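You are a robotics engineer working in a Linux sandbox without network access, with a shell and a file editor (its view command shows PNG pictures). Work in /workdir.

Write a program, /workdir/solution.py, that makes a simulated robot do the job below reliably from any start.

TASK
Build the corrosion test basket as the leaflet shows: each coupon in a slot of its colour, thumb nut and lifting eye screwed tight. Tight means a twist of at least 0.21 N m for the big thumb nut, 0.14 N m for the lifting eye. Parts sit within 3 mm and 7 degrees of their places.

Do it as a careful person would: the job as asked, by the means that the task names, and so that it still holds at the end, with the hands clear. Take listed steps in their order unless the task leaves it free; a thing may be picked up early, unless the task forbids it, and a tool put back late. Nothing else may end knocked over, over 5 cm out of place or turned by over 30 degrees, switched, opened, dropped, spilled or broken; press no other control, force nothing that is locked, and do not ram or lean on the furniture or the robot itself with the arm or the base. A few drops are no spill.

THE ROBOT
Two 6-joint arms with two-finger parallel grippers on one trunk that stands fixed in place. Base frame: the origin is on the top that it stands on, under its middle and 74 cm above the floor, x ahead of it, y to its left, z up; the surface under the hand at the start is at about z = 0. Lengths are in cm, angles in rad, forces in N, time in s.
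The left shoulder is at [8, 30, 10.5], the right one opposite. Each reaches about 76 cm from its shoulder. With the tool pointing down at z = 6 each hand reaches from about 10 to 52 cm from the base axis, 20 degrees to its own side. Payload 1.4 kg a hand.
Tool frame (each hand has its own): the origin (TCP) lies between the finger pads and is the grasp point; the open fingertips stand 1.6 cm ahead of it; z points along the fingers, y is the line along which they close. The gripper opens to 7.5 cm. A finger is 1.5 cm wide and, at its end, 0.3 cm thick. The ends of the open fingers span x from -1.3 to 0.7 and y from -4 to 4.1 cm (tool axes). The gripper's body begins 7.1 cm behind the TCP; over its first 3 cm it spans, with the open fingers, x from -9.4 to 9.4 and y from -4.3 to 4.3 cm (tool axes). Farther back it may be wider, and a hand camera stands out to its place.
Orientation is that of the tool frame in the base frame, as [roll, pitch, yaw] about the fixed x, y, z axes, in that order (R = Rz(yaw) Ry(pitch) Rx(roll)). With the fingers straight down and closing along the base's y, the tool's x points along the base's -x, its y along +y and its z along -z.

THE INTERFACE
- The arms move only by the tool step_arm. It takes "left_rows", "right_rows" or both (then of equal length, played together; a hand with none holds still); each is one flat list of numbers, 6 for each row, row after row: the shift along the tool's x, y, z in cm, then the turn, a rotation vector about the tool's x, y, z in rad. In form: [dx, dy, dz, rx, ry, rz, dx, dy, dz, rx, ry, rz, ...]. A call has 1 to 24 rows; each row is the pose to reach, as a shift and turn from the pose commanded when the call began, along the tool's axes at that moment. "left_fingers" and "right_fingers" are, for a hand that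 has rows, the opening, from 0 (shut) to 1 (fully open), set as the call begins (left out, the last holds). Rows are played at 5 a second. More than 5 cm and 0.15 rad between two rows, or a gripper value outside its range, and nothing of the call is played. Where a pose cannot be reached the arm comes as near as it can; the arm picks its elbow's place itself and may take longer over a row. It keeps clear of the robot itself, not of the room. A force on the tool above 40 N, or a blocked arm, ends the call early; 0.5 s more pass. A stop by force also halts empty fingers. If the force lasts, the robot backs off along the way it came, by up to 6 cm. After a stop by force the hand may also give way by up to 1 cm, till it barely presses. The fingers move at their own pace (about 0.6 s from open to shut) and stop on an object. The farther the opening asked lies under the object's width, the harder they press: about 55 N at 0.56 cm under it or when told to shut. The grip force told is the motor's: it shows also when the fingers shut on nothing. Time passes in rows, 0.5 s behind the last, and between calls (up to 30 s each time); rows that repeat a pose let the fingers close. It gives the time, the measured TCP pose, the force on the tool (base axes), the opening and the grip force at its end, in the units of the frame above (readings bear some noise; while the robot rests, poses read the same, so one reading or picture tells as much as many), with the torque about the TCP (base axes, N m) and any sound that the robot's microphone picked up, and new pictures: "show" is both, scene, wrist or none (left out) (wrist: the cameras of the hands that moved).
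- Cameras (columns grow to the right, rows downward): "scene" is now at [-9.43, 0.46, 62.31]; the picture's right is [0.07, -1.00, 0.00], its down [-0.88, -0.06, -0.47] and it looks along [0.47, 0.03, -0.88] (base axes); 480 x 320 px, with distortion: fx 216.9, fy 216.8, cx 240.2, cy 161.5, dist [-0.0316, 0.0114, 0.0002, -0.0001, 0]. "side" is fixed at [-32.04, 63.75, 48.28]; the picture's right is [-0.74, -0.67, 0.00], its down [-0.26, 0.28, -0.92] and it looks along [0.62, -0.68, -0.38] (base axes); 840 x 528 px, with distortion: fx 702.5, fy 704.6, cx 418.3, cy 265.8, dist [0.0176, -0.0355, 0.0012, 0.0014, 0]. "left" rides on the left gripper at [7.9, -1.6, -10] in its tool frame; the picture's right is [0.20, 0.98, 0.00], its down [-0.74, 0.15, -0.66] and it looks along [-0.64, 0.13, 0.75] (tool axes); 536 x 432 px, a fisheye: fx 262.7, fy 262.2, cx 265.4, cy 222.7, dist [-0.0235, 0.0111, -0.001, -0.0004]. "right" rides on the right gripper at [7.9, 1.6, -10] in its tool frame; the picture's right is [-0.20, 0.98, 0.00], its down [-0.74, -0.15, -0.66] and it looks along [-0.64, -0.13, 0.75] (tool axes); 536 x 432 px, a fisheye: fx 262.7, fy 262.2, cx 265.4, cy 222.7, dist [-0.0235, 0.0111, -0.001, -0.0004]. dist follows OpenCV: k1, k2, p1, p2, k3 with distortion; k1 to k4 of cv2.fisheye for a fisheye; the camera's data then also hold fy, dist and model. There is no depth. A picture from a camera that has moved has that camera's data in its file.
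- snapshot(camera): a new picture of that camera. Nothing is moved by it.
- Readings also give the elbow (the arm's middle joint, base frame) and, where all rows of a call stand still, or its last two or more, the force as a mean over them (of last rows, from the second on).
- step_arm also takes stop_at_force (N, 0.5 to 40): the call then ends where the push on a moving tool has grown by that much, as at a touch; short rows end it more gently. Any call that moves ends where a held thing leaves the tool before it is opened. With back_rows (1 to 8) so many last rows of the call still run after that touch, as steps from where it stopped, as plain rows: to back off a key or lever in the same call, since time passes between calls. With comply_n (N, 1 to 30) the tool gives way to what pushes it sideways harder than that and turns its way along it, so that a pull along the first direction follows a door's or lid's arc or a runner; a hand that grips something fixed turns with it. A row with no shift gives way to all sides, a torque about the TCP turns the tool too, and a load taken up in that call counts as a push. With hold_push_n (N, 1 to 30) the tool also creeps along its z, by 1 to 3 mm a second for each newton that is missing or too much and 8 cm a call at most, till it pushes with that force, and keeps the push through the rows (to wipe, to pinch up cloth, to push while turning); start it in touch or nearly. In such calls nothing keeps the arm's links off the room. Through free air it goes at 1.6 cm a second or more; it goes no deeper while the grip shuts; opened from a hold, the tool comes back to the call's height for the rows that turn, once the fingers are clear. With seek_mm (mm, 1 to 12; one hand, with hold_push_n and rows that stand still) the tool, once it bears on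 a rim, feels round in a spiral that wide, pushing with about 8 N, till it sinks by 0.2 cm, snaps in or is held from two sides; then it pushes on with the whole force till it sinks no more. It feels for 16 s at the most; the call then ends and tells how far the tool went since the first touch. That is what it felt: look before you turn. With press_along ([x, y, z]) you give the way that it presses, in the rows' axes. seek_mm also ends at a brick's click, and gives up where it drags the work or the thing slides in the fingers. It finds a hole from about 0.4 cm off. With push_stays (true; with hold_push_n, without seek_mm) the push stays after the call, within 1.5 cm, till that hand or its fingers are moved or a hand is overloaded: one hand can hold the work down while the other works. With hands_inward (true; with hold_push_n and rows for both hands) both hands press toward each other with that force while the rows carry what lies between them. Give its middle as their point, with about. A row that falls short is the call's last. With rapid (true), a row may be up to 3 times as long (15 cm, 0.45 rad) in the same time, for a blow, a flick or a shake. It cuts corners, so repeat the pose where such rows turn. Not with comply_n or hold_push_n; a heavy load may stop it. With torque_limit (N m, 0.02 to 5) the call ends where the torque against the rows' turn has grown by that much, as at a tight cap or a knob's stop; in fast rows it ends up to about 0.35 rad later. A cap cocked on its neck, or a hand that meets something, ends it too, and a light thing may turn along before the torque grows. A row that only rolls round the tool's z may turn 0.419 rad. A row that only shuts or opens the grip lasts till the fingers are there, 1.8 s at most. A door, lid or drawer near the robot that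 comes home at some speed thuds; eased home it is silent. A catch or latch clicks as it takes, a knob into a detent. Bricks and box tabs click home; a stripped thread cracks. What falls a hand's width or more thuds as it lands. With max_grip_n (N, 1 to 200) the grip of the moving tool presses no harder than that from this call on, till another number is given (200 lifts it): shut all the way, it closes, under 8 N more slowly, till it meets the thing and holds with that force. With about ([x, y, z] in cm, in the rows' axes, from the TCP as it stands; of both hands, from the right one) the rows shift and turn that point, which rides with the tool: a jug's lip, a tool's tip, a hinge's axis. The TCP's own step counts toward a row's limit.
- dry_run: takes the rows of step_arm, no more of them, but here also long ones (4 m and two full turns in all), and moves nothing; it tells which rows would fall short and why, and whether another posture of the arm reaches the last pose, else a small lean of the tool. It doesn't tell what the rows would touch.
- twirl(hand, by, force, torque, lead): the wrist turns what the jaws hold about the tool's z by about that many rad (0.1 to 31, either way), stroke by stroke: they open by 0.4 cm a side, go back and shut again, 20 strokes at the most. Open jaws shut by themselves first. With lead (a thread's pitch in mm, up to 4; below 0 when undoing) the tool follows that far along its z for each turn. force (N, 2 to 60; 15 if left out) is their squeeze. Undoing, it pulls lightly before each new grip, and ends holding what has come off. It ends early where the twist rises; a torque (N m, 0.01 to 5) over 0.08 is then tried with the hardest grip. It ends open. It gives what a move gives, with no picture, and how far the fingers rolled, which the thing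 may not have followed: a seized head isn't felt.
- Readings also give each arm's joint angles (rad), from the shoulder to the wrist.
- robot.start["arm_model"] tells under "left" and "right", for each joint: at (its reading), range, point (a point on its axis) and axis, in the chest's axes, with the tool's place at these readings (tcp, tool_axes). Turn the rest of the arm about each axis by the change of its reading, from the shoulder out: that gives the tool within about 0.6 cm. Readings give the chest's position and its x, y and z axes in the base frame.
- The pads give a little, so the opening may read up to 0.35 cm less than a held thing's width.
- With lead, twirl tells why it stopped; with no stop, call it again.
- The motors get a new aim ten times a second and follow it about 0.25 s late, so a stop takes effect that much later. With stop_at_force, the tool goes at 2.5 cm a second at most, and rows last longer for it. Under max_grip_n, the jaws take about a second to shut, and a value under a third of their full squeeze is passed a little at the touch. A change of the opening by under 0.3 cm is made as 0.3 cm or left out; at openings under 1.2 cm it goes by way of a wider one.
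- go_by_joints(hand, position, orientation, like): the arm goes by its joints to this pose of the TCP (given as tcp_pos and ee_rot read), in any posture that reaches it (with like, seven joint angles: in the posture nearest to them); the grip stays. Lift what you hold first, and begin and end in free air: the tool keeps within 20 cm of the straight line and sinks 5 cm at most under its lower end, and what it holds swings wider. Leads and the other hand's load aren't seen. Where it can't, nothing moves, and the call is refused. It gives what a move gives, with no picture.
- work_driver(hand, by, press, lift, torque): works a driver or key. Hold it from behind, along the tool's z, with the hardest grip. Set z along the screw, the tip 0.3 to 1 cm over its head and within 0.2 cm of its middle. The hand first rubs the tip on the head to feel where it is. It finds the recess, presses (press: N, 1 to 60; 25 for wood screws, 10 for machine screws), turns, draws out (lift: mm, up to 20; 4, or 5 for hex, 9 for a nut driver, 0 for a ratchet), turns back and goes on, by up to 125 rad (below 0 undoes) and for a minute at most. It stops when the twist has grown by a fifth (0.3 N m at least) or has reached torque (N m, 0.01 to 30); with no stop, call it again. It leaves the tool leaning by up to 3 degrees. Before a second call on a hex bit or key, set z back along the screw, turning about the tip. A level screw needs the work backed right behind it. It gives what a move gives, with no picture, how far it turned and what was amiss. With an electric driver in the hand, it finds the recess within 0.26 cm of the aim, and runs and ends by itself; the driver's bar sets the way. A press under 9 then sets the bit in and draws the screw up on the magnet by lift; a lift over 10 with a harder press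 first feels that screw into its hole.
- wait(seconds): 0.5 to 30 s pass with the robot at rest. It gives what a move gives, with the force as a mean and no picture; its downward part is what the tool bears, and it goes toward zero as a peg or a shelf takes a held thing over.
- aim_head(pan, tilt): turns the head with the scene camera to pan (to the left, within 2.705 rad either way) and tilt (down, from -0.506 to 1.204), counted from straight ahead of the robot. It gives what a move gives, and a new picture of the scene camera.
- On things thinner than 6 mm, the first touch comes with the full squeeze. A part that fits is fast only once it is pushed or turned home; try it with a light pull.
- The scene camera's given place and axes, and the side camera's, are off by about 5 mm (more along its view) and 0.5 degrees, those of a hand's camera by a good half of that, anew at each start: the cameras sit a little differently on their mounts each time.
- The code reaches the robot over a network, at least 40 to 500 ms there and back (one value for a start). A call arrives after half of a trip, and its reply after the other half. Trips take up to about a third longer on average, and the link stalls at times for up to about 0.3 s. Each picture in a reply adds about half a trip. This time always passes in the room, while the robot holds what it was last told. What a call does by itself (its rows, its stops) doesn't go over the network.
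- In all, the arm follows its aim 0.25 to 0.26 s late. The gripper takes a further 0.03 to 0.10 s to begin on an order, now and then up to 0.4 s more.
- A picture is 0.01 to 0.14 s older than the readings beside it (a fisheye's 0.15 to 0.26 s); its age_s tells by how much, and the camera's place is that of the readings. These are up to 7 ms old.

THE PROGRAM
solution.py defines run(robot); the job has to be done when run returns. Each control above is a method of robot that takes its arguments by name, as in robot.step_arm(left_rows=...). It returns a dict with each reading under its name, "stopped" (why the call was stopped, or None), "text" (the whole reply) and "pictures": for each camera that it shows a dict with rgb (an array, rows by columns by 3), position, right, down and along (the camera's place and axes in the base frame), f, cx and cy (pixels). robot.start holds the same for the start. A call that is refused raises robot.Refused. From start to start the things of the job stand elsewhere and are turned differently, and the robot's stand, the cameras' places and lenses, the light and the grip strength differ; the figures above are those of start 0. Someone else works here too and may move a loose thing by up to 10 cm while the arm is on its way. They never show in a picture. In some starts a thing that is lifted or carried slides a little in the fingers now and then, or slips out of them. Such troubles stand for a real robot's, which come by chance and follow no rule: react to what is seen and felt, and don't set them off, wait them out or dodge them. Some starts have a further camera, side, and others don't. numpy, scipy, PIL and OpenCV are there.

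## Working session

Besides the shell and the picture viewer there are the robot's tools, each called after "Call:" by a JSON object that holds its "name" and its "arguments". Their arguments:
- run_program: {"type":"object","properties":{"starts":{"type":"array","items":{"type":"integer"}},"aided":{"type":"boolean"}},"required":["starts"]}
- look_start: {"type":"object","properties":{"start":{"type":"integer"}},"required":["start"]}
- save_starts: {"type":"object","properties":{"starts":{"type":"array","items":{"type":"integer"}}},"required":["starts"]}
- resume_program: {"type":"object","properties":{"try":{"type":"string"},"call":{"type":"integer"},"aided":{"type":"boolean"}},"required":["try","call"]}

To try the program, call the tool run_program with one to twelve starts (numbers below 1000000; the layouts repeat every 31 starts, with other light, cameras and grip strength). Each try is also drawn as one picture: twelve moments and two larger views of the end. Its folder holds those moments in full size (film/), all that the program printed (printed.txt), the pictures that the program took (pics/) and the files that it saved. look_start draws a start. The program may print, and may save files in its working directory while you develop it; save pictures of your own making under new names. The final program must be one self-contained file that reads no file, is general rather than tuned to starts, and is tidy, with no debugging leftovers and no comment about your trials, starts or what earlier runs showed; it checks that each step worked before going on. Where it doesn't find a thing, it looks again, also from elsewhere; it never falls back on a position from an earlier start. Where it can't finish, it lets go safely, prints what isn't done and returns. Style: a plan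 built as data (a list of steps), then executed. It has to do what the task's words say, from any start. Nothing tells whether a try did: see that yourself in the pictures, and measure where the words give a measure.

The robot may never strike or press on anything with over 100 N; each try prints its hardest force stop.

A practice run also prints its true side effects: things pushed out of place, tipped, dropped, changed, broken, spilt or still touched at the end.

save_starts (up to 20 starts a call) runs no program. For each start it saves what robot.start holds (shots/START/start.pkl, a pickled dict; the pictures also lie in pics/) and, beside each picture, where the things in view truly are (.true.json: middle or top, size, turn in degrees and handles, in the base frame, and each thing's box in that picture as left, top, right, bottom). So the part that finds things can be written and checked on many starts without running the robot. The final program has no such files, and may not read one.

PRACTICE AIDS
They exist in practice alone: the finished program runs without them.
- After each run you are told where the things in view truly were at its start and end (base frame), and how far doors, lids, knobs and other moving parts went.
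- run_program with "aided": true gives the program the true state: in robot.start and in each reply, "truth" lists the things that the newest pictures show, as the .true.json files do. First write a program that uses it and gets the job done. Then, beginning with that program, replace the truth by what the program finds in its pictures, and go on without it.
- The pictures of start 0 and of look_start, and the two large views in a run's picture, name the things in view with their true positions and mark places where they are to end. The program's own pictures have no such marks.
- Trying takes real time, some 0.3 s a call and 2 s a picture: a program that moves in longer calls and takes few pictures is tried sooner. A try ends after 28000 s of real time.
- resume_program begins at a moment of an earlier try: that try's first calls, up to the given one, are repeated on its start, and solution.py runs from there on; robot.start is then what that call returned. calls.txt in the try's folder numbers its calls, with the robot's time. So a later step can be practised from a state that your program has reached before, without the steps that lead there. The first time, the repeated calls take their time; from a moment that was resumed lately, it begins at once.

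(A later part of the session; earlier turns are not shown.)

Call:
{"name": "run_program", "arguments": {"starts": [247,248,249,250,251,252,253,254,255,256,257,258], "aided": false}}

```text
start 247: the program ran to its end; ended at 1253 s after 629 calls; force stops 0; side effects: none; picture: runs/050_start247/film.png
truly, at the start (base frame, cm): basket foot middle [37.6, 9.8, 7.4], turned 114.0 degrees; slotted carrier middle [16.7, 10.8, 1.8], turned -127.0 degrees; keeper disc middle [39.5, 37.3, 1.2], turned 180.0 degrees; copper coupon middle [24.3, -7.5, 3.9], turned -90.0 degrees; brass coupon middle [41.1, -7.5, 3.9], turned -90.0 degrees; steel coupon middle [32.7, -7.5, 3.9], turned -90.0 degrees; copper coupon middle [36.9, -7.5, 3.9], turned -90.0 degrees; brass coupon middle [28.5, -7.5, 3.9], turned -90.0 degrees; steel coupon middle [45.3, -7.5, 3.9], turned -90.0 degrees; guard rod middle [36.9, -13.7, 4.5], turned -90.0 degrees; guard rod middle [41.1, -13.7, 4.5], turned -90.0 degrees; guard rod middle [45.3, -13.7, 4.5], turned -90.0 degrees; spacer sleeve middle [53.2, -12.8, 2.0], turned 25.0 degrees; thick washer middle [24.3, -13.7, 3.1], turned -90.0 degrees; big thumb nut middle [35.6, -22.1, 0.7], turned -179.0 degrees; lifting eye middle [41.0, -1.4, 0.8], turned -77.0 degrees
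truly, at the end (base frame, cm): basket foot middle [28.1, 18.9, 7.4], turned 2.0 degrees; slotted carrier middle [28.0, 18.9, 3.4], turned 2.0 degrees; keeper disc middle [28.1, 18.9, 10.4], turned 122.0 degrees; copper coupon middle [31.7, 19.2, 5.5], turned 2.0 degrees; brass coupon middle [26.2, 15.8, 5.5], turned -118.0 degrees; steel coupon middle [26.2, 21.9, 5.5], turned -58.0 degrees; copper coupon middle [24.5, 18.7, 5.5], turned 2.0 degrees; brass coupon middle [29.8, 22.1, 5.5], turned 62.0 degrees; steel coupon middle [29.9, 15.9, 5.5], turned -58.0 degrees; guard rod middle [27.9, 23.5, 6.1], turned -87.0 degrees; guard rod middle [24.1, 16.4, 6.1], turned -88.0 degrees; guard rod middle [32.1, 16.7, 6.1], turned -57.0 degrees; spacer sleeve middle [28.1, 18.9, 7.2], turned -4.0 degrees; thick washer middle [28.1, 18.9, 11.8], turned -88.0 degrees; big thumb nut middle [28.1, 18.9, 12.7], turned 156.0 degrees; lifting eye middle [28.1, 18.9, 16.0], turned 111.0 degrees
The basket is built, with the thumb nut and the lifting eye tight.

start 248: the program ran to its end; ended at 1375 s after 626 calls; force stops 0; side effects: none; picture: runs/050_start248/film.png
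truly, at the start (base frame, cm): basket foot middle [16.5, 8.7, 7.4], turned 83.0 degrees; slotted carrier middle [27.5, 26.7, 1.8], turned 87.0 degrees; keeper disc middle [41.9, 24.7, 1.2], turned -100.0 degrees; copper coupon middle [23.0, -13.3, 3.9], turned -89.0 degrees; brass coupon middle [39.8, -12.9, 3.9], turned -89.0 degrees; steel coupon middle [31.4, -13.1, 3.9], turned -89.0 degrees; copper coupon middle [35.6, -13.0, 3.9], turned -89.0 degrees; brass coupon middle [27.2, -13.2, 3.9], turned -89.0 degrees; steel coupon middle [44.0, -12.8, 3.9], turned -89.0 degrees; guard rod middle [35.8, -19.2, 4.5], turned -89.0 degrees; guard rod middle [40.0, -19.1, 4.5], turned -89.0 degrees; guard rod middle [44.2, -19.0, 4.5], turned -89.0 degrees; spacer sleeve middle [23.6, -25.2, 2.0], turned 103.0 degrees; thick washer middle [23.2, -19.5, 3.1], turned -89.0 degrees; big thumb nut middle [39.6, -28.3, 0.7], turned 125.0 degrees; lifting eye middle [28.5, 1.8, 0.8], turned -168.0 degrees
truly, at the end (base frame, cm): basket foot middle [18.9, 4.6, 7.4], turned -174.0 degrees; slotted carrier middle [19.0, 4.5, 3.4], turned -174.0 degrees; keeper disc middle [18.9, 4.5, 10.4], turned -174.0 degrees; copper coupon middle [15.4, 4.2, 5.5], turned 6.0 degrees; brass coupon middle [20.5, 7.9, 5.5], turned -114.0 degrees; steel coupon middle [21.1, 1.7, 5.5], turned -54.0 degrees; copper coupon middle [22.5, 5.0, 5.5], turned -174.0 degrees; brass coupon middle [17.5, 1.2, 5.5], turned -114.0 degrees; steel coupon middle [16.8, 7.5, 5.5], turned -54.0 degrees; guard rod middle [19.5, 0.0, 6.1], turned 111.0 degrees; guard rod middle [22.7, 7.3, 6.1], turned -144.0 degrees; guard rod middle [14.8, 6.4, 6.1], turned -24.0 degrees; spacer sleeve middle [18.9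, 4.6, 7.2], turned 110.0 degrees; thick washer middle [18.9, 4.5, 11.8], turned -159.0 degrees; big thumb nut middle [18.9, 4.6, 12.7], turned -69.0 degrees; lifting eye middle [18.9, 4.6, 16.0], turned -13.0 degrees
The basket is built, with the thumb nut and the lifting eye tight.

start 249: the program ran to its end; ended at 1162 s after 587 calls; force stops 0; side effects: none; picture: runs/050_start249/film.png
truly, at the start (base frame, cm): basket foot middle [21.1, 18.2, 7.4], turned -76.0 degrees; slotted carrier middle [41.5, 16.2, 1.8], turned -55.0 degrees; keeper disc middle [47.9, 35.9, 1.2], turned 127.0 degrees; copper coupon middle [25.0, -3.8, 3.9], turned -101.0 degrees; brass coupon middle [41.5, -6.9, 3.9], turned -101.0 degrees; steel coupon middle [33.2, -5.3, 3.9], turned -101.0 degrees; copper coupon middle [37.3, -6.1, 3.9], turned -101.0 degrees; brass coupon middle [29.1, -4.6, 3.9], turned -101.0 degrees; steel coupon middle [45.6, -7.7, 3.9], turned -101.0 degrees; guard rod middle [36.2, -12.2, 4.5], turned -101.0 degrees; guard rod middle [40.3, -13.0, 4.5], turned -101.0 degrees; guard rod middle [44.4, -13.8, 4.5], turned -101.0 degrees; spacer sleeve middle [37.0, -21.5, 2.0], turned -148.0 degrees; thick washer middle [23.8, -9.9, 3.1], turned -101.0 degrees; big thumb nut middle [38.9, -29.8, 0.7], turned -137.0 degrees; lifting eye middle [9.9, -0.6, 0.8], turned 122.0 degrees
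truly, at the end (base frame, cm): basket foot middle [24.5, 11.8, 7.4], turned -39.0 degrees; slotted carrier middle [24.4, 11.8, 3.4], turned -38.0 degrees; keeper disc middle [24.5, 11.7, 10.4], turned 82.0 degrees; copper coupon middle [27.4, 9.7, 5.5], turned -38.0 degrees; brass coupon middle [21.1, 10.5, 5.5], turned -158.0 degrees; steel coupon middle [25.0, 15.4, 5.5], turned -98.0 degrees; copper coupon middle [21.8, 14.1, 5.5], turned -38.0 degrees; brass coupon middle [27.8, 12.9, 5.5], turned 22.0 degrees; steel coupon middle [23.7, 8.3, 5.5], turned -98.0 degrees; guard rod middle [27.3, 15.4, 6.1], turned -128.0 degrees; guard rod middle [19.9, 12.5, 6.1], turned -68.0 degrees; guard rod middle [26.1, 7.5, 6.1], turned -83.0 degrees; spacer sleeve middle [24.5, 11.8, 7.2], turned -143.0 degrees; thick washer middle [24.5, 11.7, 11.8], turned -129.0 degrees; big thumb nut middle [24.5, 11.8, 12.7], turned 157.0 degrees; lifting eye middle [24.5, 11.8, 16.0], turned 79.0 degrees
The basket is built, with the thumb nut and the lifting eye tight.

start 250: the program ran to its end; ended at 1291 s after 574 calls; force stops 0; side effects: none; picture: runs/050_start250/film.png
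truly, at the start (base frame, cm): basket foot middle [43.4, 4.0, 7.4], turned 70.0 degrees; slotted carrier middle [25.3, 33.2, 1.8], turned -2.0 degrees; keeper disc middle [38.5, 33.0, 1.2], turned -179.0 degrees; copper coupon middle [20.2, -9.8, 3.9], turned -85.0 degrees; brass coupon middle [37.0, -8.5, 3.9], turned -85.0 degrees; steel coupon middle [28.6, -9.1, 3.9], turned -85.0 degrees; copper coupon middle [32.8, -8.8, 3.9], turned -85.0 degrees; brass coupon middle [24.4, -9.5, 3.9], turned -85.0 degrees; steel coupon middle [41.2, -8.1, 3.9], turned -85.0 degrees; guard rod middle [33.3, -15.0, 4.5], turned -85.0 degrees; guard rod middle [37.5, -14.6, 4.5], turned -85.0 degrees; guard rod middle [41.6, -14.3, 4.5], turned -85.0 degrees; spacer sleeve middle [33.1, 12.0, 2.0], turned -122.0 degrees; thick washer middle [20.7, -16.0, 3.1], turned -85.0 degrees; big thumb nut middle [17.0, 17.6, 0.7], turned -173.0 degrees; lifting eye middle [26.4, 19.0, 0.8], turned -17.0 degrees
truly, at the end (base frame, cm): basket foot middle [17.1, 1.3, 7.4], turned 118.0 degrees; slotted carrier middle [17.1, 1.3, 3.4], turned 119.0 degrees; keeper disc middle [17.1, 1.3, 10.4], turned 119.0 degrees; copper coupon middle [15.2, 4.4, 5.5], turned -61.0 degrees; brass coupon middle [20.7, 1.3, 5.5], turned 179.0 degrees; steel coupon middle [15.2, -1.9, 5.5], turned -120.0 degrees; copper coupon middle [18.8, -2.0, 5.5], turned 119.0 degrees; brass coupon middle [13.5, 1.5, 5.5], turned 179.0 degrees; steel coupon middle [19.0, 4.4, 5.5], turned -121.0 degrees; guard rod middle [13.1, -1.0, 6.1], turned 150.0 degrees; guard rod middle [21.1, -1.1, 6.1], turned 74.0 degrees; guard rod middle [17.2, 5.9, 6.1], turned -90.0 degrees; spacer sleeve middle [17.1, 1.3,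 7.2], turned -168.0 degrees; thick washer middle [17.1, 1.3, 11.8], turned 29.0 degrees; big thumb nut middle [17.1, 1.3, 12.7], turned -175.0 degrees; lifting eye middle [17.1, 1.3, 16.0], turned -16.0 degrees
The basket is built, with the thumb nut and the lifting eye tight.

start 251: the program ran to its end; ended at 1190 s after 630 calls; force stops 0; side effects: none; picture: runs/050_start251/film.png
truly, at the start (base frame, cm): basket foot middle [25.1, -2.0, 7.4], turned 87.0 degrees; slotted carrier middle [20.8, 18.8, 1.8], turned -108.0 degrees; keeper disc middle [40.1, 25.0, 1.2], turned 38.0 degrees; copper coupon middle [19.9, -16.9, 3.9], turned -86.0 degrees; brass coupon middle [36.7, -15.8, 3.9], turned -86.0 degrees; steel coupon middle [28.3, -16.3, 3.9], turned -86.0 degrees; copper coupon middle [32.5, -16.0, 3.9], turned -86.0 degrees; brass coupon middle [24.1, -16.6, 3.9], turned -86.0 degrees; steel coupon middle [40.8, -15.5, 3.9], turned -86.0 degrees; guard rod middle [32.9, -22.2, 4.5], turned -86.0 degrees; guard rod middle [37.1, -22.0, 4.5], turned -86.0 degrees; guard rod middle [41.2, -21.7, 4.5], turned -86.0 degrees; spacer sleeve middle [48.1, 4.7, 2.0], turned -55.0 degrees; thick washer middle [20.3, -23.1, 3.1], turned -86.0 degrees; big thumb nut middle [44.6, -5.8, 0.7], turned -91.0 degrees; lifting eye middle [35.5, -34.6, 0.8], turned -84.0 degrees
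truly, at the end (base frame, cm): basket foot middle [25.0, -1.9, 7.4], turned 84.0 degrees; slotted carrier middle [25.0, -1.9, 3.4], turned 85.0 degrees; keeper disc middle [25.0, -1.9, 10.4], turned -36.0 degrees; copper coupon middle [25.3, 1.7, 5.5], turned -95.0 degrees; brass coupon middle [28.0, -4.0, 5.5], turned 145.0 degrees; steel coupon middle [21.8, -3.4, 5.5], turned -155.0 degrees; copper coupon middle [24.6, -5.5, 5.5], turned -95.0 degrees; brass coupon middle [22.0, 0.0, 5.5], turned -35.0 degrees; steel coupon middle [28.3, -0.4, 5.5], turned -155.0 degrees; guard rod middle [20.4, -1.5, 6.1], turned -5.0 degrees; guard rod middle [26.9, -6.1, 6.1], turned 85.0 degrees; guard rod middle [27.7, 1.9, 6.1], turned -5.0 degrees; spacer sleeve middle [25.0, -1.9, 7.2], turned -107.0 degrees; thick washer middle [24.9, -1.8, 11.8], turned 84.0 degrees; big thumb nut middle [25.0, -1.9, 12.7], turned -32.0 degrees; lifting eye middle [25.0, -1.9, 16.0], turned -16.0 degrees
The basket is built, with the thumb nut and the lifting eye tight.

start 252: the program ran to its end; ended at 1305 s after 648 calls; force stops 0; side effects: none; picture: runs/050_start252/film.png
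truly, at the start (base frame, cm): basket foot middle [22.8, -2.5, 7.4], turned 101.0 degrees; slotted carrier middle [10.5, 14.7, 1.8], turned -101.0 degrees; keeper disc middle [35.5, 18.8, 1.2], turned -167.0 degrees; copper coupon middle [26.1, -18.5, 3.9], turned -93.0 degrees; brass coupon middle [42.9, -19.4, 3.9], turned -93.0 degrees; steel coupon middle [34.5, -19.0, 3.9], turned -93.0 degrees; copper coupon middle [38.7, -19.2, 3.9], turned -93.0 degrees; brass coupon middle [30.3, -18.7, 3.9], turned -93.0 degrees; steel coupon middle [47.1, -19.6, 3.9], turned -93.0 degrees; guard rod middle [38.3, -25.4, 4.5], turned -93.0 degrees; guard rod middle [42.5, -25.6, 4.5], turned -93.0 degrees; guard rod middle [46.7, -25.8, 4.5], turned -93.0 degrees; spacer sleeve middle [49.0, -31.1, 2.0], turned -115.0 degrees; thick washer middle [25.7, -24.7, 3.1], turned -93.0 degrees; big thumb nut middle [17.2, -24.9, 0.7], turned -39.0 degrees; lifting eye middle [43.1, -6.8, 0.8], turned 171.0 degrees
truly, at the end (base frame, cm): basket foot middle [22.8, -2.5, 7.4], turned 101.0 degrees; slotted carrier middle [22.8, -2.5, 3.4], turned 100.0 degrees; keeper disc middle [22.7, -2.5, 10.4], turned 100.0 degrees; copper coupon middle [22.2, 1.1, 5.5], turned -80.0 degrees; brass coupon middle [26.1, -3.8, 5.5], turned -20.0 degrees; steel coupon middle [20.1, -4.7, 5.5], turned -140.0 degrees; copper coupon middle [23.5, -6.0, 5.5], turned -81.0 degrees; brass coupon middle [19.4, -1.2, 5.5], turned -20.0 degrees; steel coupon middle [25.6, -0.1, 5.5], turned 40.0 degrees; guard rod middle [18.3, -3.2, 6.1], turned 10.0 degrees; guard rod middle [25.8, -5.9, 6.1], turned 100.0 degrees; guard rod middle [24.4, 1.9, 6.1], turned -95.0 degrees; spacer sleeve middle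 [22.8, -2.5, 7.2], turned -77.0 degrees; thick washer middle [22.8, -2.5, 11.8], turned 10.0 degrees; big thumb nut middle [22.8, -2.5, 12.7], turned 144.0 degrees; lifting eye middle [22.8, -2.5, 16.0], turned -15.0 degrees
The basket is built, with the thumb nut and the lifting eye tight.

start 253: the program ran to its end; ended at 1194 s after 624 calls; force stops 0; side effects: none; picture: runs/050_start253/film.png
truly, at the start (base frame, cm): basket foot middle [22.0, 9.7, 7.4], turned 177.0 degrees; slotted carrier middle [23.8, 29.4, 1.8], turned 120.0 degrees; keeper disc middle [43.3, 32.2, 1.2], turned -77.0 degrees; copper coupon middle [27.7, -8.2, 3.9], turned -90.0 degrees; brass coupon middle [44.5, -8.1, 3.9], turned -90.0 degrees; steel coupon middle [36.1, -8.2, 3.9], turned -90.0 degrees; copper coupon middle [40.3, -8.2, 3.9], turned -90.0 degrees; brass coupon middle [31.9, -8.2, 3.9], turned -90.0 degrees; steel coupon middle [48.7, -8.1, 3.9], turned -90.0 degrees; guard rod middle [40.3, -14.4, 4.5], turned -90.0 degrees; guard rod middle [44.5, -14.3, 4.5], turned -90.0 degrees; guard rod middle [48.7, -14.3, 4.5], turned -90.0 degrees; spacer sleeve middle [16.9, -7.2, 2.0], turned -116.0 degrees; thick washer middle [27.7, -14.4, 3.1], turned -90.0 degrees; big thumb nut middle [36.3, 11.4, 0.7], turned 60.0 degrees; lifting eye middle [18.8, -12.8, 0.8], turned -1.0 degrees
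truly, at the end (base frame, cm): basket foot middle [22.3, 9.8, 7.4], turned 172.0 degrees; slotted carrier middle [22.3, 9.8, 3.4], turned 172.0 degrees; keeper disc middle [22.3, 9.8, 10.4], turned -68.0 degrees; copper coupon middle [18.7, 10.1, 5.5], turned -8.0 degrees; brass coupon middle [24.5, 12.7, 5.5], turned -128.0 degrees; steel coupon middle [23.7, 6.4, 5.5], turned -68.0 degrees; copper coupon middle [25.9, 9.3, 5.5], turned 172.0 degrees; brass coupon middle [20.0, 7.0, 5.5], turned -128.0 degrees; steel coupon middle [21.1, 13.2, 5.5], turned -68.0 degrees; guard rod middle [21.7, 5.2, 6.1], turned 82.0 degrees; guard rod middle [26.6, 11.6, 6.1], turned -158.0 degrees; guard rod middle [18.7, 12.6, 6.1], turned -37.0 degrees; thick washer middle [22.3, 9.9, 11.8], turned -172.0 degrees; big thumb nut middle [22.3, 9.8, 12.7], turned -91.0 degrees; lifting eye middle [22.3, 9.8, 16.0], turned 176.0 degrees; temperature probe middle [26.3, 51.5, 8.3], turned -90.0 degrees
The basket is built, with the thumb nut and the lifting eye tight.

start 254: the program ran to its end; ended at 2235 s after 1036 calls; force stops 0; side effects: none; picture: runs/050_start254/film.png
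truly, at the start (base frame, cm): basket foot middle [11.6, 11.1, 7.4], turned -179.0 degrees; slotted carrier middle [22.5, 27.3, 1.8], turned -85.0 degrees; keeper disc middle [39.5, 24.0, 1.2], turned 73.0 degrees; copper coupon middle [24.3, -6.3, 3.9], turned -93.0 degrees; brass coupon middle [41.1, -7.0, 3.9], turned -93.0 degrees; steel coupon middle [32.7, -6.7, 3.9], turned -93.0 degrees; copper coupon middle [36.9, -6.8, 3.9], turned -93.0 degrees; brass coupon middle [28.5, -6.5, 3.9], turned -93.0 degrees; steel coupon middle [45.3, -7.2, 3.9], turned -93.0 degrees; guard rod middle [36.6, -13.0, 4.5], turned -93.0 degrees; guard rod middle [40.8, -13.2, 4.5], turned -93.0 degrees; guard rod middle [45.0, -13.4, 4.5], turned -93.0 degrees; spacer sleeve middle [21.5, 0.3, 2.0], turned 26.0 degrees; thick washer middle [24.0, -12.5, 3.1], turned -93.0 degrees; big thumb nut middle [44.6, 12.0, 0.7], turned -178.0 degrees; lifting eye middle [44.7, -24.2, 0.8], turned -5.0 degrees
truly, at the end (base frame, cm): basket foot middle [21.6, 9.1, 7.4], turned 52.0 degrees; slotted carrier middle [21.7, 9.1, 3.4], turned 51.0 degrees; keeper disc middle [21.7, 9.0, 10.4], turned 51.0 degrees; copper coupon middle [24.0, 11.9, 5.5], turned 51.0 degrees; brass coupon middle [23.1, 5.7, 5.5], turned -69.0 degrees; steel coupon middle [18.1, 9.6, 5.5], turned -8.0 degrees; copper coupon middle [19.3, 6.4, 5.5], turned -129.0 degrees; brass coupon middle [20.5, 12.5, 5.5], turned -69.0 degrees; steel coupon middle [24.8, 6.8, 3.6], turned -174.0 degrees; guard rod middle [18.1, 11.9, 6.1], turned -35.0 degrees; guard rod middle [21.0, 4.5, 6.1], turned 81.0 degrees; guard rod middle [26.0, 10.7, 6.1], turned -39.0 degrees; spacer sleeve middle [21.7, 9.1, 7.2],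 turned -119.0 degrees; thick washer middle [21.7, 9.0, 11.8], turned -24.0 degrees; big thumb nut middle [21.6, 9.1, 12.7], turned -154.0 degrees; lifting eye middle [21.6, 9.1, 16.0], turned -160.0 degrees
The basket is built, with the thumb nut and the lifting eye tight.

start 255: the program ran to its end; ended at 1139 s after 588 calls; force stops 0; side effects: none; picture: runs/050_start255/film.png
truly, at the start (base frame, cm): basket foot middle [25.0, 2.0, 7.4], turned 177.0 degrees; slotted carrier middle [18.4, 19.9, 1.8], turned 110.0 degrees; keeper disc middle [39.5, 11.8, 1.2], turned 5.0 degrees; copper coupon middle [24.5, -10.5, 3.9], turned -89.0 degrees; brass coupon middle [41.3, -10.2, 3.9], turned -89.0 degrees; steel coupon middle [32.9, -10.4, 3.9], turned -89.0 degrees; copper coupon middle [37.1, -10.3, 3.9], turned -89.0 degrees; brass coupon middle [28.7, -10.4, 3.9], turned -89.0 degrees; steel coupon middle [45.5, -10.2, 3.9], turned -89.0 degrees; guard rod middle [37.2, -16.5, 4.5], turned -89.0 degrees; guard rod middle [41.4, -16.4, 4.5], turned -89.0 degrees; guard rod middle [45.6, -16.4, 4.5], turned -89.0 degrees; spacer sleeve middle [18.9, -10.4, 2.0], turned 125.0 degrees; thick washer middle [24.6, -16.7, 3.1], turned -89.0 degrees; big thumb nut middle [36.6, 0.9, 0.7], turned 57.0 degrees; lifting eye middle [29.4, 13.2, 0.8], turned -167.0 degrees
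truly, at the end (base frame, cm): basket foot middle [17.7, 0.7, 7.4], turned 116.0 degrees; slotted carrier middle [17.7, 0.6, 3.4], turned 117.0 degrees; keeper disc middle [17.7, 0.7, 10.4], turned -3.0 degrees; copper coupon middle [16.1, 3.9, 5.5], turned -63.0 degrees; brass coupon middle [21.3, 0.5, 5.5], turned 177.0 degrees; steel coupon middle [15.8, -2.3, 5.5], turned -123.0 degrees; copper coupon middle [19.4, -2.6, 5.5], turned -63.0 degrees; brass coupon middle [14.1, 0.9, 5.5], turned -3.0 degrees; steel coupon middle [19.7, 3.7, 5.5], turned -123.0 degrees; guard rod middle [13.6, -1.4, 6.1], turned 27.0 degrees; guard rod middle [21.5, -1.8, 6.1], turned 102.0 degrees; guard rod middle [18.0, 5.3, 6.1], turned 132.0 degrees; spacer sleeve middle [17.7, 0.7, 7.2], turned 2.0 degrees; thick washer middle [17.7, 0.7, 11.8], turned 28.0 degrees; big thumb nut middle [17.7, 0.7, 12.7], turned 146.0 degrees; lifting eye middle [17.7, 0.7, 16.0], turned -20.0 degrees
The basket is built, with the thumb nut and the lifting eye tight.

start 256: the program ran to its end; ended at 1325 s after 635 calls; force stops 0; side effects: none; picture: runs/050_start256/film.png
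truly, at the start (base frame, cm): basket foot middle [25.6, 16.1, 7.4], turned -91.0 degrees; slotted carrier middle [25.1, 32.1, 1.8], turned 70.0 degrees; keeper disc middle [41.4, 5.4, 1.2], turned 77.0 degrees; copper coupon middle [15.8, -7.3, 3.9], turned -114.0 degrees; brass coupon middle [31.1, -14.1, 3.9], turned -114.0 degrees; steel coupon middle [23.5, -10.7, 3.9], turned -114.0 degrees; copper coupon middle [27.3, -12.4, 3.9], turned -114.0 degrees; brass coupon middle [19.6, -9.0, 3.9], turned -114.0 degrees; steel coupon middle [35.0, -15.8, 3.9], turned -114.0 degrees; guard rod middle [24.8, -18.1, 4.5], turned -114.0 degrees; guard rod middle [28.6, -19.8, 4.5], turned -114.0 degrees; guard rod middle [32.5, -21.5, 4.5], turned -114.0 degrees; spacer sleeve middle [27.6, 0.3, 2.0], turned -85.0 degrees; thick washer middle [13.3, -13.0, 3.1], turned -114.0 degrees; big thumb nut middle [39.1, 28.3, 0.7], turned 166.0 degrees; lifting eye middle [16.5, 5.4, 0.8], turned -70.0 degrees
truly, at the end (base frame, cm): basket foot middle [32.5, 16.4, 7.4], turned -46.0 degrees; slotted carrier middle [32.5, 16.4, 3.4], turned -47.0 degrees; keeper disc middle [32.5, 16.4, 10.4], turned -167.0 degrees; copper coupon middle [34.9, 13.6, 5.5], turned -47.0 degrees; brass coupon middle [29.1, 15.5, 5.5], turned 13.0 degrees; steel coupon middle [33.6, 19.8, 5.5], turned 73.0 degrees; copper coupon middle [30.1, 19.0, 5.5], turned -47.0 degrees; brass coupon middle [36.1, 17.2, 5.5], turned 13.0 degrees; steel coupon middle [31.5, 13.0, 5.5], turned -106.0 degrees; guard rod middle [35.9, 19.5, 6.1], turned -92.0 degrees; guard rod middle [28.2, 17.7, 6.1], turned -76.0 degrees; guard rod middle [33.6, 11.9, 6.1], turned -122.0 degrees; spacer sleeve middle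 [32.5, 16.4, 7.2], turned 96.0 degrees; thick washer middle [32.6, 16.4, 11.8], turned -137.0 degrees; big thumb nut middle [32.5, 16.4, 12.7], turned 96.0 degrees; lifting eye middle [32.5, 16.4, 16.0], turned 101.0 degrees
The basket is built, with the thumb nut and the lifting eye tight.

start 257: the program ran to its end; ended at 1186 s after 603 calls; force stops 0; side effects: none; picture: runs/050_start257/film.png
truly, at the start (base frame, cm): basket foot middle [33.9, 2.0, 7.4], turned 85.0 degrees; slotted carrier middle [14.5, 13.7, 1.8], turned -170.0 degrees; keeper disc middle [34.6, 20.6, 1.2], turned -94.0 degrees; copper coupon middle [18.8, -12.5, 3.9], turned -90.0 degrees; brass coupon middle [35.6, -12.6, 3.9], turned -90.0 degrees; steel coupon middle [27.2, -12.6, 3.9], turned -90.0 degrees; copper coupon middle [31.4, -12.6, 3.9], turned -90.0 degrees; brass coupon middle [23.0, -12.5, 3.9], turned -90.0 degrees; steel coupon middle [39.8, -12.7, 3.9], turned -90.0 degrees; guard rod middle [31.3, -18.8, 4.5], turned -90.0 degrees; guard rod middle [35.5, -18.8, 4.5], turned -90.0 degrees; guard rod middle [39.7, -18.9, 4.5], turned -90.0 degrees; spacer sleeve middle [44.1, -25.9, 2.0], turned -62.0 degrees; thick washer middle [18.7, -18.7, 3.1], turned -90.0 degrees; big thumb nut middle [28.6, -29.1, 0.7], turned 87.0 degrees; lifting eye middle [1.4, -9.4, 0.8], turned -137.0 degrees
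truly, at the end (base frame, cm): basket foot middle [21.9, 3.3, 7.4], turned -5.0 degrees; slotted carrier middle [21.9, 3.3, 3.4], turned -5.0 degrees; keeper disc middle [22.0, 3.3, 10.4], turned 115.0 degrees; copper coupon middle [25.6, 3.0, 5.5], turned 175.0 degrees; brass coupon middle [19.8, 0.4, 5.5], turned -125.0 degrees; steel coupon middle [20.3, 6.5, 5.5], turned -65.0 degrees; copper coupon middle [18.4, 3.6, 5.5], turned -5.0 degrees; brass coupon middle [24.0, 6.3, 5.5], turned -125.0 degrees; steel coupon middle [23.4, 0.1, 5.5], turned -65.0 degrees; guard rod middle [22.4, 7.9, 6.1], turned -95.0 degrees; guard rod middle [17.7, 1.4, 6.1], turned -65.0 degrees; guard rod middle [25.6, 0.7, 6.1], turned -95.0 degrees; spacer sleeve middle [21.9, 3.4, 7.2], turned -23.0 degrees; thick washer middle [22.0, 3.3, 11.8], turned -95.0 degrees; big thumb nut middle [21.9, 3.3, 12.7], turned 53.0 degrees; lifting eye middle [21.9, 3.3, 16.0], turned 66.0 degrees
The basket is built, with the thumb nut and the lifting eye tight.

start 258: the program ran to its end; ended at 1170 s after 600 calls; force stops 0; side effects: none; picture: runs/050_start258/film.png
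truly, at the start (base frame, cm): basket foot middle [28.6, 21.0, 7.4], turned -97.0 degrees; slotted carrier middle [24.8, 38.2, 1.8], turned 125.0 degrees; keeper disc middle [43.7, 25.1, 1.2], turned -6.0 degrees; copper coupon middle [21.0, 3.7, 3.9], turned -108.0 degrees; brass coupon middle [37.0, -1.6, 3.9], turned -108.0 degrees; steel coupon middle [29.0, 1.0, 3.9], turned -108.0 degrees; copper coupon middle [33.0, -0.3, 3.9], turned -108.0 degrees; brass coupon middle [25.0, 2.3, 3.9], turned -108.0 degrees; steel coupon middle [40.9, -3.0, 3.9], turned -108.0 degrees; guard rod middle [31.0, -6.2, 4.5], turned -108.0 degrees; guard rod middle [35.0, -7.5, 4.5], turned -108.0 degrees; guard rod middle [39.0, -8.9, 4.5], turned -108.0 degrees; spacer sleeve middle [15.1, 15.3, 2.0], turned -111.0 degrees; thick washer middle [19.1, -2.2, 3.1], turned -108.0 degrees; big thumb nut middle [15.0, 11.7, 0.7], turned -177.0 degrees; lifting eye middle [50.9, -13.3, 0.8], turned 15.0 degrees
truly, at the end (base frame, cm): basket foot middle [26.9, 12.4, 7.4], turned -68.0 degrees; slotted carrier middle [26.9, 12.4, 3.4], turned -68.0 degrees; keeper disc middle [26.9, 12.4, 10.4], turned 52.0 degrees; copper coupon middle [28.3, 9.1, 5.5], turned -68.0 degrees; brass coupon middle [23.3, 12.8, 5.5], turned -8.0 degrees; steel coupon middle [29.0, 15.4, 5.5], turned 52.0 degrees; copper coupon middle [25.6, 15.7, 5.5], turned -68.0 degrees; brass coupon middle [30.5, 12.1, 5.5], turned -8.0 degrees; steel coupon middle [24.7, 9.5, 5.5], turned 52.0 degrees; guard rod middle [31.1, 14.1, 6.1], turned 112.0 degrees; guard rod middle [23.3, 15.2, 6.1], turned -128.0 degrees; guard rod middle [26.3, 7.9, 6.1], turned -97.0 degrees; spacer sleeve middle [27.0, 12.4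, 7.2], turned 16.0 degrees; thick washer middle [27.0, 12.4, 11.8], turned -158.0 degrees; big thumb nut middle [26.9, 12.4, 12.7], turned -104.0 degrees; lifting eye middle [26.9, 12.4, 16.0], turned -158.0 degrees
The basket is built, with the thumb nut and the lifting eye tight.
```

```bash
cd /workdir && ls runs/050_start254 | head; ls runs/050_start254/pics | wc -l; cat runs/050_start254/printed.txt | head -20; head -5 runs/050_start254/calls.txt; cat dev/stats.py | head -60
```

```text
calls.txt
film
film.png
pics
printed.txt
solution.py
480
The basket is built, with the thumb nut and the lifting eye tight.
1 0.1 s snapshot
2 2.1 s step_arm
3 7.1 s step_arm
4 7.1 s snapshot
5 9.2 s step_arm
import glob,re,sys,collections
C=collections.defaultdict(collections.Counter); W=collections.defaultdict(list); N=0
for pat in sys.argv[1:]:
  for f in sorted(glob.glob(f'/workdir/runs/{pat}_start*/log.txt')):
    N+=1; step=None; cur=collections.Counter(); run=f.split('/')[-2]
    def flush():
        if step is None: return
        key=re.sub(r' \d$','',step)
        for k,v in cur.items():
            base={'pick':1}.get(k,0)
            if v>base: C[key][k]+=v-base
            if v-base>=(4 if k=='enterF' else 2): W[k].append(f'{run}:{step}:{v}')
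    for l in open(f,errors='ignore'):
        m=re.search(r'STATE \d+ (\d+ )?(.*)',l)
        if m: flush(); step=m.group(2); cur=collections.Counter(); continue
        for k,p in (('pick',r'\] \.*pick '),('seeF',r'=see False'),('enterF',r'=enter False'),('seek',r'\] \.*seek'),('hunt',r'\] \.*hunt'),('trouble','TROUBLE'),('noroute','=route None')):
            if re.search(p,l): cur[k]+=1
print(N,'runs')
for k,v in C.items(): print(k,dict(v))
for k,v in W.items(): print(k,v)
```

View /workdir/runs/050_start254/film.png

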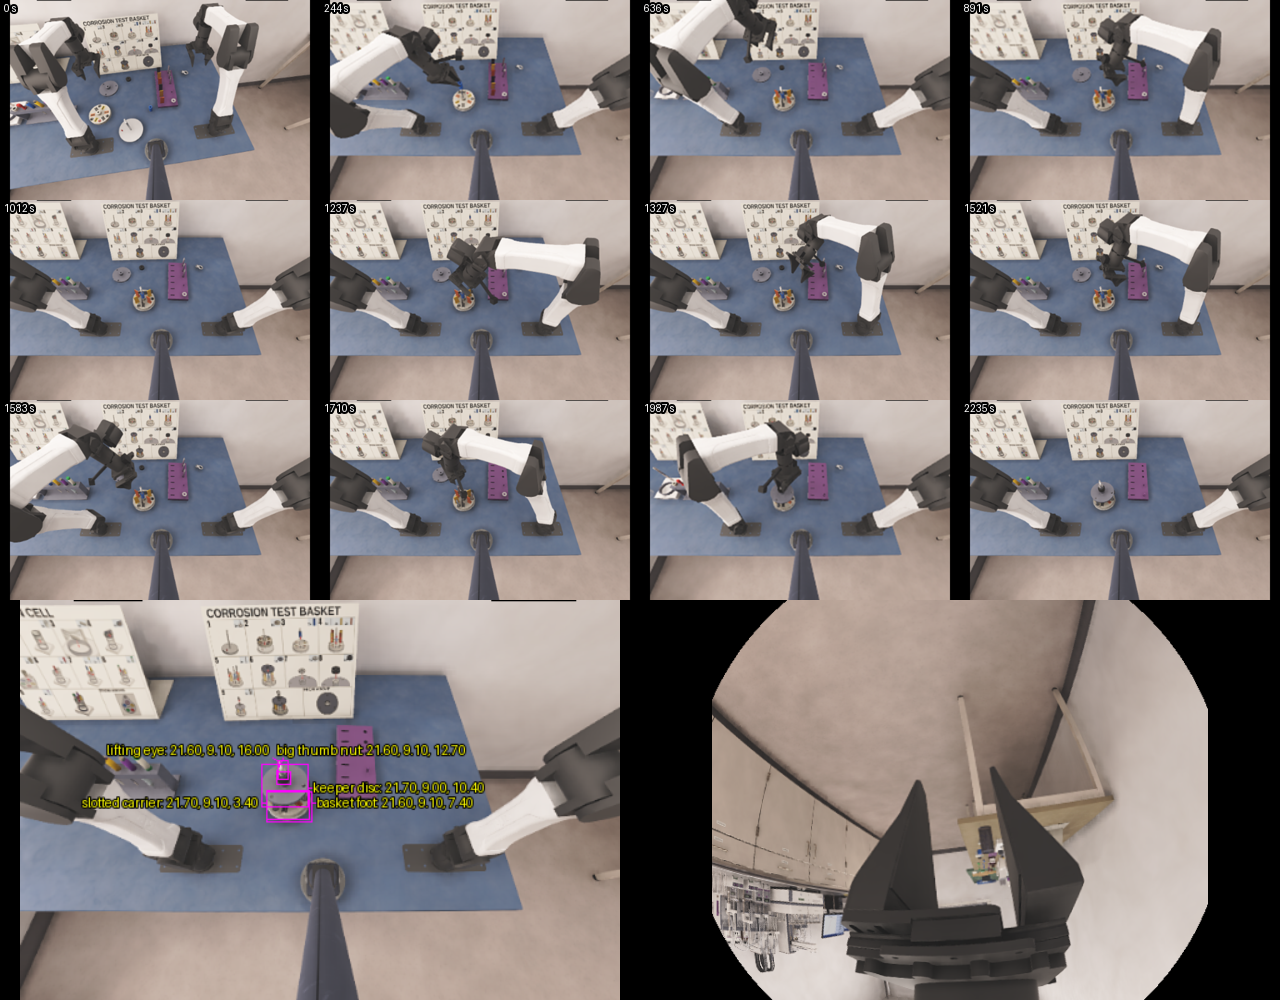

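```bash
cd /workdir && cat tools/mont.py; ls runs/050_start254/pics | grep png | tr '\n' ' '; echo; awk '$2>780 && $2<1720' runs/050_start254/calls.txt | awk '{printf "%s:%s:%s ", $1,$2,$4}' | fold -w 4000
```

```text
import sys
from PIL import Image
# usage: mont.py out cols scale x0,y0,x1,y1|- files...
out,cols,sc,box=sys.argv[1],int(sys.argv[2]),float(sys.argv[3]),sys.argv[4]
ims=[Image.open(f).convert('RGB') for f in sys.argv[5:]]
if box!='-': ims=[i.crop(tuple(map(int,box.split(',')))) for i in ims]
ims=[i.resize((int(i.width*sc),int(i.height*sc)),Image.BICUBIC) for i in ims]
w=max(i.width for i in ims);h=max(i.height for i in ims)
W=Image.new('RGB',(w*cols,h*((len(ims)+cols-1)//cols)))
for k,i in enumerate(ims): W.paste(i,(w*(k%cols),h*(k//cols)))
W.save(out)
000_left.png 000_right.png 000_scene.png 000_side.png 001_left.png 005_right.png 009_scene.png 010_scene.png 014_left.png 016_left.png 019_left.png 021_left.png 024_left.png 027_left.png 034_right.png 037_right.png 038_scene.png 041_right.png 051_right.png 059_right.png 060_scene.png 067_left.png 076_left.png 095_left.png 096_scene.png 101_left.png 1087_left.png 112_left.png 120_left.png 148_left.png 149_scene.png 152_left.png 159_left.png 167_left.png 175_left.png 176_scene.png 182_right.png 187_right.png 197_right.png 198_scene.png 200_right.png 206_right.png 216_right.png 217_scene.png 220_right.png 225_right.png 234_right.png 248_right.png 249_scene.png 251_right.png 257_right.png 268_right.png 269_scene.png 271_right.png 276_right.png 285_right.png 295_right.png 303_right.png 304_scene.png 306_right.png 307_scene.png 310_scene.png 311_scene.png 314_left.png 319_right.png 322_right.png 324_right.png 326_right.png 331_left.png 333_left.png 336_left.png 338_left.png 343_right.png 349_left.png 351_left.png 353_left.png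 355_left.png 357_left.png 363_right.png 366_right.png 368_right.png 369_scene.png 374_left.png 375_scene.png 380_right.png 381_scene.png 383_right.png 384_scene.png 389_left.png 390_scene.png 392_left.png 393_scene.png 395_left.png 398_scene.png 399_scene.png 402_left.png 407_right.png 409_right.png 411_right.png 414_right.png 419_left.png 421_left.png 423_left.png 425_left.png 431_right.png 436_left.png 438_left.png 440_left.png 445_right.png 448_right.png 451_right.png 452_scene.png 457_left.png 458_scene.png 463_right.png 464_scene.png 466_right.png 467_scene.png 472_left.png 473_scene.png 475_left.png 476_scene.png 478_left.png 479_scene.png 484_right.png 485_scene.png 491_left.png 492_scene.png 494_left.png 497_scene.png 498_scene.png 501_left.png 506_right.png 508_right.png 510_right.png 512_right.png 518_left.png 520_left.png 522_left.png 524_left.png 529_right.png 534_left.png 540_right.png 545_left.png 547_left.png 549_left.png 551_left.png 553_left.png 559_right.png 562_right.png 564_right.png 565_scene.png 570_left.png 571_scene.png 576_right.png 577_scene.png 579_right.png 580_scene.png 585_left.png 586_scene.png 588_left.png 589_scene.png 591_left.png 592_scene.png 597_right.png 598_scene.png 603_left.png 604_scene.png 609_right.png 610_scene.png 612_right.png 613_scene.png 615_right.png 616_scene.png 618_right.png 621_scene.png 622_scene.png 625_left.png 627_left.png 629_left.png 631_left.png 636_right.png 641_left.png 643_left.png 645_left.png 647_left.png 653_right.png 655_right.png 657_right.png 662_left.png 667_right.png 673_left.png 675_left.png 677_left.png 682_right.png 685_right.png 687_right.png 688_scene.png 693_left.png 694_scene.png 699_right.png 700_scene.png 702_right.png 703_scene.png 708_left.png 709_scene.png 714_right.png 724_right.png 734_right.png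 735_scene.png 737_right.png 744_right.png 754_right.png 755_scene.png 757_right.png 762_right.png 768_right.png 778_right.png 779_scene.png 785_left.png 791_left.png 802_left.png 803_scene.png 806_left.png 813_left.png 822_left.png 823_scene.png 825_left.png 831_left.png 838_left.png 840_left.png 963_left.png 964_scene.png 969_right.png 970_scene.png 972_right.png 974_right.png 982_right.png 992_right.png 997_left.png 
363:781.8:step_arm 364:786.4:step_arm 365:786.4:snapshot 366:791.8:step_arm 367:791.8:snapshot 368:794.2:step_arm 369:794.3:snapshot 370:801.7:step_arm 371:801.8:snapshot 372:807.6:step_arm 373:808.9:step_arm 374:814.3:step_arm 375:816.5:step_arm 376:816.6:snapshot 377:819.5:step_arm 378:819.6:snapshot 379:824.7:step_arm 380:824.8:snapshot 381:827.5:step_arm 382:827.6:snapshot 383:835.0:step_arm 384:837.8:step_arm 385:843.2:step_arm 386:845.4:step_arm 387:845.4:snapshot 388:851.0:step_arm 389:853.1:step_arm 390:858.5:step_arm 391:862.0:step_arm 392:862.1:snapshot 393:865.2:step_arm 394:865.3:snapshot 395:868.1:step_arm 396:868.1:snapshot 397:873.7:step_arm 398:874.7:step_arm 399:880.1:step_arm 400:884.5:step_arm 401:884.5:snapshot 402:885.9:step_arm 403:887.7:step_arm 404:887.8:snapshot 405:890.7:step_arm 406:890.7:snapshot 407:891.0:snapshot 408:896.5:step_arm 409:901.2:step_arm 410:906.6:step_arm 411:910.6:step_arm 412:910.7:snapshot 413:910.9:snapshot 414:916.4:step_arm 415:920.8:step_arm 416:926.2:step_arm 417:930.0:step_arm 418:930.0:snapshot 419:930.2:snapshot 420:932.5:step_arm 421:932.5:snapshot 422:932.8:snapshot 423:938.4:step_arm 424:942.9:step_arm 425:948.3:step_arm 426:951.5:step_arm 427:951.5:snapshot 428:951.8:snapshot 429:954.9:step_arm 430:954.9:snapshot 431:955.1:snapshot 432:959.6:step_arm 433:959.7:snapshot 434:960.0:snapshot 435:965.5:step_arm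 436:968.2:step_arm 437:973.6:step_arm 438:978.2:step_arm 439:978.3:snapshot 440:978.6:snapshot 441:984.1:step_arm 442:989.6:step_arm 443:991.8:step_arm 444:997.2:step_arm 445:999.5:step_arm 446:999.6:snapshot 447:999.8:snapshot 448:1002.2:step_arm 449:1002.3:snapshot 450:1008.0:step_arm 451:1011.2:step_arm 452:1012.3:aim_head 453:1012.4:snapshot 454:1018.1:step_arm 455:1020.9:step_arm 456:1021.0:snapshot 457:1026.5:step_arm 458:1029.7:step_arm 459:1035.1:step_arm 460:1039.9:step_arm 461:1039.9:snapshot 462:1044.8:step_arm 463:1044.8:snapshot 464:1047.2:step_arm 465:1047.2:snapshot 466:1054.7:step_arm 467:1054.8:snapshot 468:1060.5:step_arm 469:1061.9:step_arm 470:1067.3:step_arm 471:1069.5:step_arm 472:1069.5:snapshot 473:1072.5:step_arm 474:1072.6:snapshot 475:1077.6:step_arm 476:1077.6:snapshot 477:1080.4:step_arm 478:1080.4:snapshot 479:1087.8:step_arm 480:1090.6:step_arm 481:1096.0:step_arm 482:1098.2:step_arm 483:1098.2:snapshot 484:1103.8:step_arm 485:1106.0:step_arm 486:1111.3:step_arm 487:1114.7:step_arm 488:1114.8:snapshot 489:1120.7:step_arm 490:1124.0:step_arm 491:1129.5:step_arm 492:1133.0:step_arm 493:1133.1:snapshot 494:1138.7:step_arm 495:1142.3:step_arm 496:1147.7:step_arm 497:1151.6:step_arm 498:1151.7:snapshot 499:1157.9:step_arm 500:1158.0:snapshot 501:1161.0:step_arm 502:1161.0:snapshot 503:1164.5:step_arm 504:1164.6:snapshot 505:1167.3:step_arm 506:1167.4:snapshot 507:1174.8:step_arm 508:1178.5:step_arm 509:1183.9:step_arm 510:1188.3:step_arm 511:1188.3:snapshot 512:1189.7:step_arm 513:1191.5:step_arm 514:1191.6:snapshot 515:1194.5:step_arm 516:1194.5:snapshot 517:1194.8:snapshot 518:1200.3:step_arm 519:1205.0:step_arm 520:1210.5:step_arm 521:1214.9:step_arm 522:1215.0:snapshot 523:1215.2:snapshot 524:1220.7:step_arm 525:1225.0:step_arm 526:1230.5:step_arm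 527:1234.5:step_arm 528:1234.6:snapshot 529:1234.7:snapshot 530:1237.0:step_arm 531:1237.1:snapshot 532:1237.3:snapshot 533:1242.9:step_arm 534:1247.4:step_arm 535:1252.9:step_arm 536:1256.2:step_arm 537:1256.2:snapshot 538:1256.5:snapshot 539:1259.5:step_arm 540:1259.6:snapshot 541:1259.9:snapshot 542:1264.3:step_arm 543:1264.4:snapshot 544:1264.7:snapshot 545:1270.2:step_arm 546:1272.9:step_arm 547:1278.3:step_arm 548:1282.9:step_arm 549:1283.0:snapshot 550:1283.3:snapshot 551:1288.8:step_arm 552:1293.8:step_arm 553:1299.2:step_arm 554:1301.5:step_arm 555:1301.6:snapshot 556:1301.8:snapshot 557:1307.3:step_arm 558:1309.7:step_arm 559:1315.1:step_arm 560:1319.4:step_arm 561:1319.5:snapshot 562:1319.7:snapshot 563:1322.2:step_arm 564:1322.2:snapshot 565:1322.4:snapshot 566:1326.3:step_arm 567:1
326.4:snapshot 568:1326.6:snapshot 569:1330.2:step_arm 570:1330.3:snapshot 571:1335.9:step_arm 572:1340.4:step_arm 573:1341.5:aim_head 574:1341.6:snapshot 575:1347.4:step_arm 576:1350.5:step_arm 577:1350.6:snapshot 578:1353.4:step_arm 579:1353.5:snapshot 580:1359.9:step_arm 581:1360.0:snapshot 582:1362.8:step_arm 583:1362.8:snapshot 584:1371.0:step_arm 585:1375.8:step_arm 586:1381.1:step_arm 587:1382.1:step_arm 588:1382.2:snapshot 589:1388.0:step_arm 590:1389.3:step_arm 591:1394.7:step_arm 592:1396.5:step_arm 593:1396.6:snapshot 594:1399.7:step_arm 595:1399.8:snapshot 596:1405.0:step_arm 597:1405.1:snapshot 598:1407.8:step_arm 599:1407.9:snapshot 600:1415.3:step_arm 601:1418.0:step_arm 602:1423.4:step_arm 603:1425.6:step_arm 604:1425.7:snapshot 605:1429.7:step_arm 606:1429.8:snapshot 607:1433.3:step_arm 608:1433.4:snapshot 609:1440.7:step_arm 610:1443.7:step_arm 611:1449.1:step_arm 612:1452.5:step_arm 613:1452.5:snapshot 614:1458.4:step_arm 615:1461.8:step_arm 616:1467.2:step_arm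 617:1470.8:step_arm 618:1470.9:snapshot 619:1476.6:step_arm 620:1480.5:step_arm 621:1485.9:step_arm 622:1489.9:step_arm 623:1490.0:snapshot 624:1495.9:step_arm 625:1495.9:snapshot 626:1498.7:step_arm 627:1498.8:snapshot 628:1504.5:step_arm 629:1505.5:step_arm 630:1510.8:step_arm 631:1515.0:step_arm 632:1515.1:snapshot 633:1516.5:step_arm 634:1518.2:step_arm 635:1518.3:snapshot 636:1521.2:step_arm 637:1521.3:snapshot 638:1521.5:snapshot 639:1527.0:step_arm 640:1531.8:step_arm 641:1537.2:step_arm 642:1541.2:step_arm 643:1541.2:snapshot 644:1541.5:snapshot 645:1547.0:step_arm 646:1551.3:step_arm 647:1556.8:step_arm 648:1560.7:step_arm 649:1560.8:snapshot 650:1561.0:snapshot 651:1563.3:step_arm 652:1563.3:snapshot 653:1563.6:snapshot 654:1569.2:step_arm 655:1573.7:step_arm 656:1579.1:step_arm 657:1582.3:step_arm 658:1582.3:snapshot 659:1582.5:snapshot 660:1588.1:step_arm 661:1591.3:step_arm 662:1596.7:step_arm 663:1600.1:step_arm 664:1600.2:snapshot 665:1602.6:step_arm 666:1604.8:step_arm 667:1606.8:step_arm 668:1609.0:step_arm 669:1611.1:step_arm 670:1613.5:step_arm 671:1615.5:step_arm 672:1621.0:step_arm 673:1622.0:step_arm 674:1622.0:snapshot 675:1623.7:step_arm 676:1625.0:step_arm 677:1627.1:step_arm 678:1629.3:step_arm 679:1631.1:step_arm 680:1632.5:step_arm 681:1633.4:step_arm 682:1634.4:step_arm 683:1636.4:step_arm 684:1636.4:snapshot 685:1636.6:snapshot 686:1641.6:step_arm 687:1641.7:snapshot 688:1643.9:step_arm 689:1646.0:step_arm 690:1648.2:step_arm 691:1650.2:step_arm 692:1655.7:step_arm 693:1657.8:step_arm 694:1657.9:snapshot 695:1659.6:step_arm 696:1660.8:step_arm 697:1662.9:step_arm 698:1665.1:step_arm 699:1667.3:step_arm 700:1668.9:step_arm 701:1669.8:step_arm 702:1671.0:step_arm 703:1673.0:step_arm 704:1673.0:snapshot 705:1673.2:snapshot 706:1676.6:step_arm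 707:1676.7:snapshot 708:1678.7:step_arm 709:1680.9:step_arm 710:1682.9:step_arm 711:1686.8:step_arm 712:1686.8:snapshot 713:1688.5:step_arm 714:1689.7:step_arm 715:1691.9:step_arm 716:1693.2:step_arm 717:1694.9:step_arm 718:1695.0:snapshot 719:1696.6:step_arm 720:1697.8:step_arm 721:1700.1:step_arm 722:1702.2:step_arm 723:1704.2:step_arm 724:1705.6:step_arm 725:1706.6:step_arm 726:1707.7:step_arm 727:1709.7:step_arm 728:1709.8:snapshot 729:1710.0:snapshot 730:1715.6:step_arm 
```

```bash
cd /workdir && cat src/k_job.py
```

```text
# ---------------------------------------------------------------- the plan

class Step:
    """One thing to do. seat is the part's place on the part that it goes on.

    It meets its guide at depth above the seat, and a pin or the rods' tips at catch above it."""

    def __init__(self, action, part, on=None, seat=None, depth=0.0, catch=0.0, torque=None):
        self.action, self.part, self.on, self.seat = action, part, on, seat
        self.depth, self.catch, self.torque = depth, catch, torque


PLAN = [
    Step("calibrate", "cameras"),
    Step("find", "parts"),
    Step("stand", "foot"),
    Step("fit", "carrier", "foot", at(0, 0, 1.5), depth=13.3, catch=1.5),
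    Step("fit", "sleeve", "foot", at(0, 0, 5.1), depth=9.7),
    *[Step("fit", f"coupon {i + 1}", "carrier", at(*polar(SLOT_RADIUS, i * PI / 3, 0.4), i * PI / 3), depth=1.4)
      for i in range(6)],
    *[Step("fit", f"guard rod {i + 1}", "carrier", at(*polar(HOLE_RADIUS, angle, 0.4)), depth=1.4)
      for i, angle in enumerate(HOLE_ANGLES)],
    Step("fit", "keeper", "foot", at(0, 0, 9.1), depth=5.7, catch=0.9),
    Step("fit", "washer", "foot", at(0, 0, 11.5), depth=3.3),
    Step("fit", "nut", "foot", at(0, 0, 12.85), depth=1.95),
    Step("screw", "nut", "foot", at(0, 0, 12.0), depth=0.85, torque=0.21),
    Step("fit", "eye", "foot", at(0, 0, 14.1), depth=0.7),
    Step("screw", "eye", "foot", at(0, 0, 13.6), depth=0.5, torque=0.14),
]
CLEAR_HANDS = Step("finish", "hands")


def run(robot):
    builder, to_do = Builder(robot, PLAN), list(PLAN)
    try:
        while to_do:
            builder.perform(to_do[0])
            del to_do[0]
        print("The basket is built, with the thumb nut and the lifting eye tight.")
    except Exception as trouble:  # Whatever it is, the hands still have to let go.
        print(f"Stopped: {trouble}. Not done: " + ", ".join(f"{step.action} {step.part}" for step in to_do) + ".")
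    try:
        builder.perform(CLEAR_HANDS)
    except Trouble as trouble:
        print(f"The hands are not clear: {trouble}.")
```

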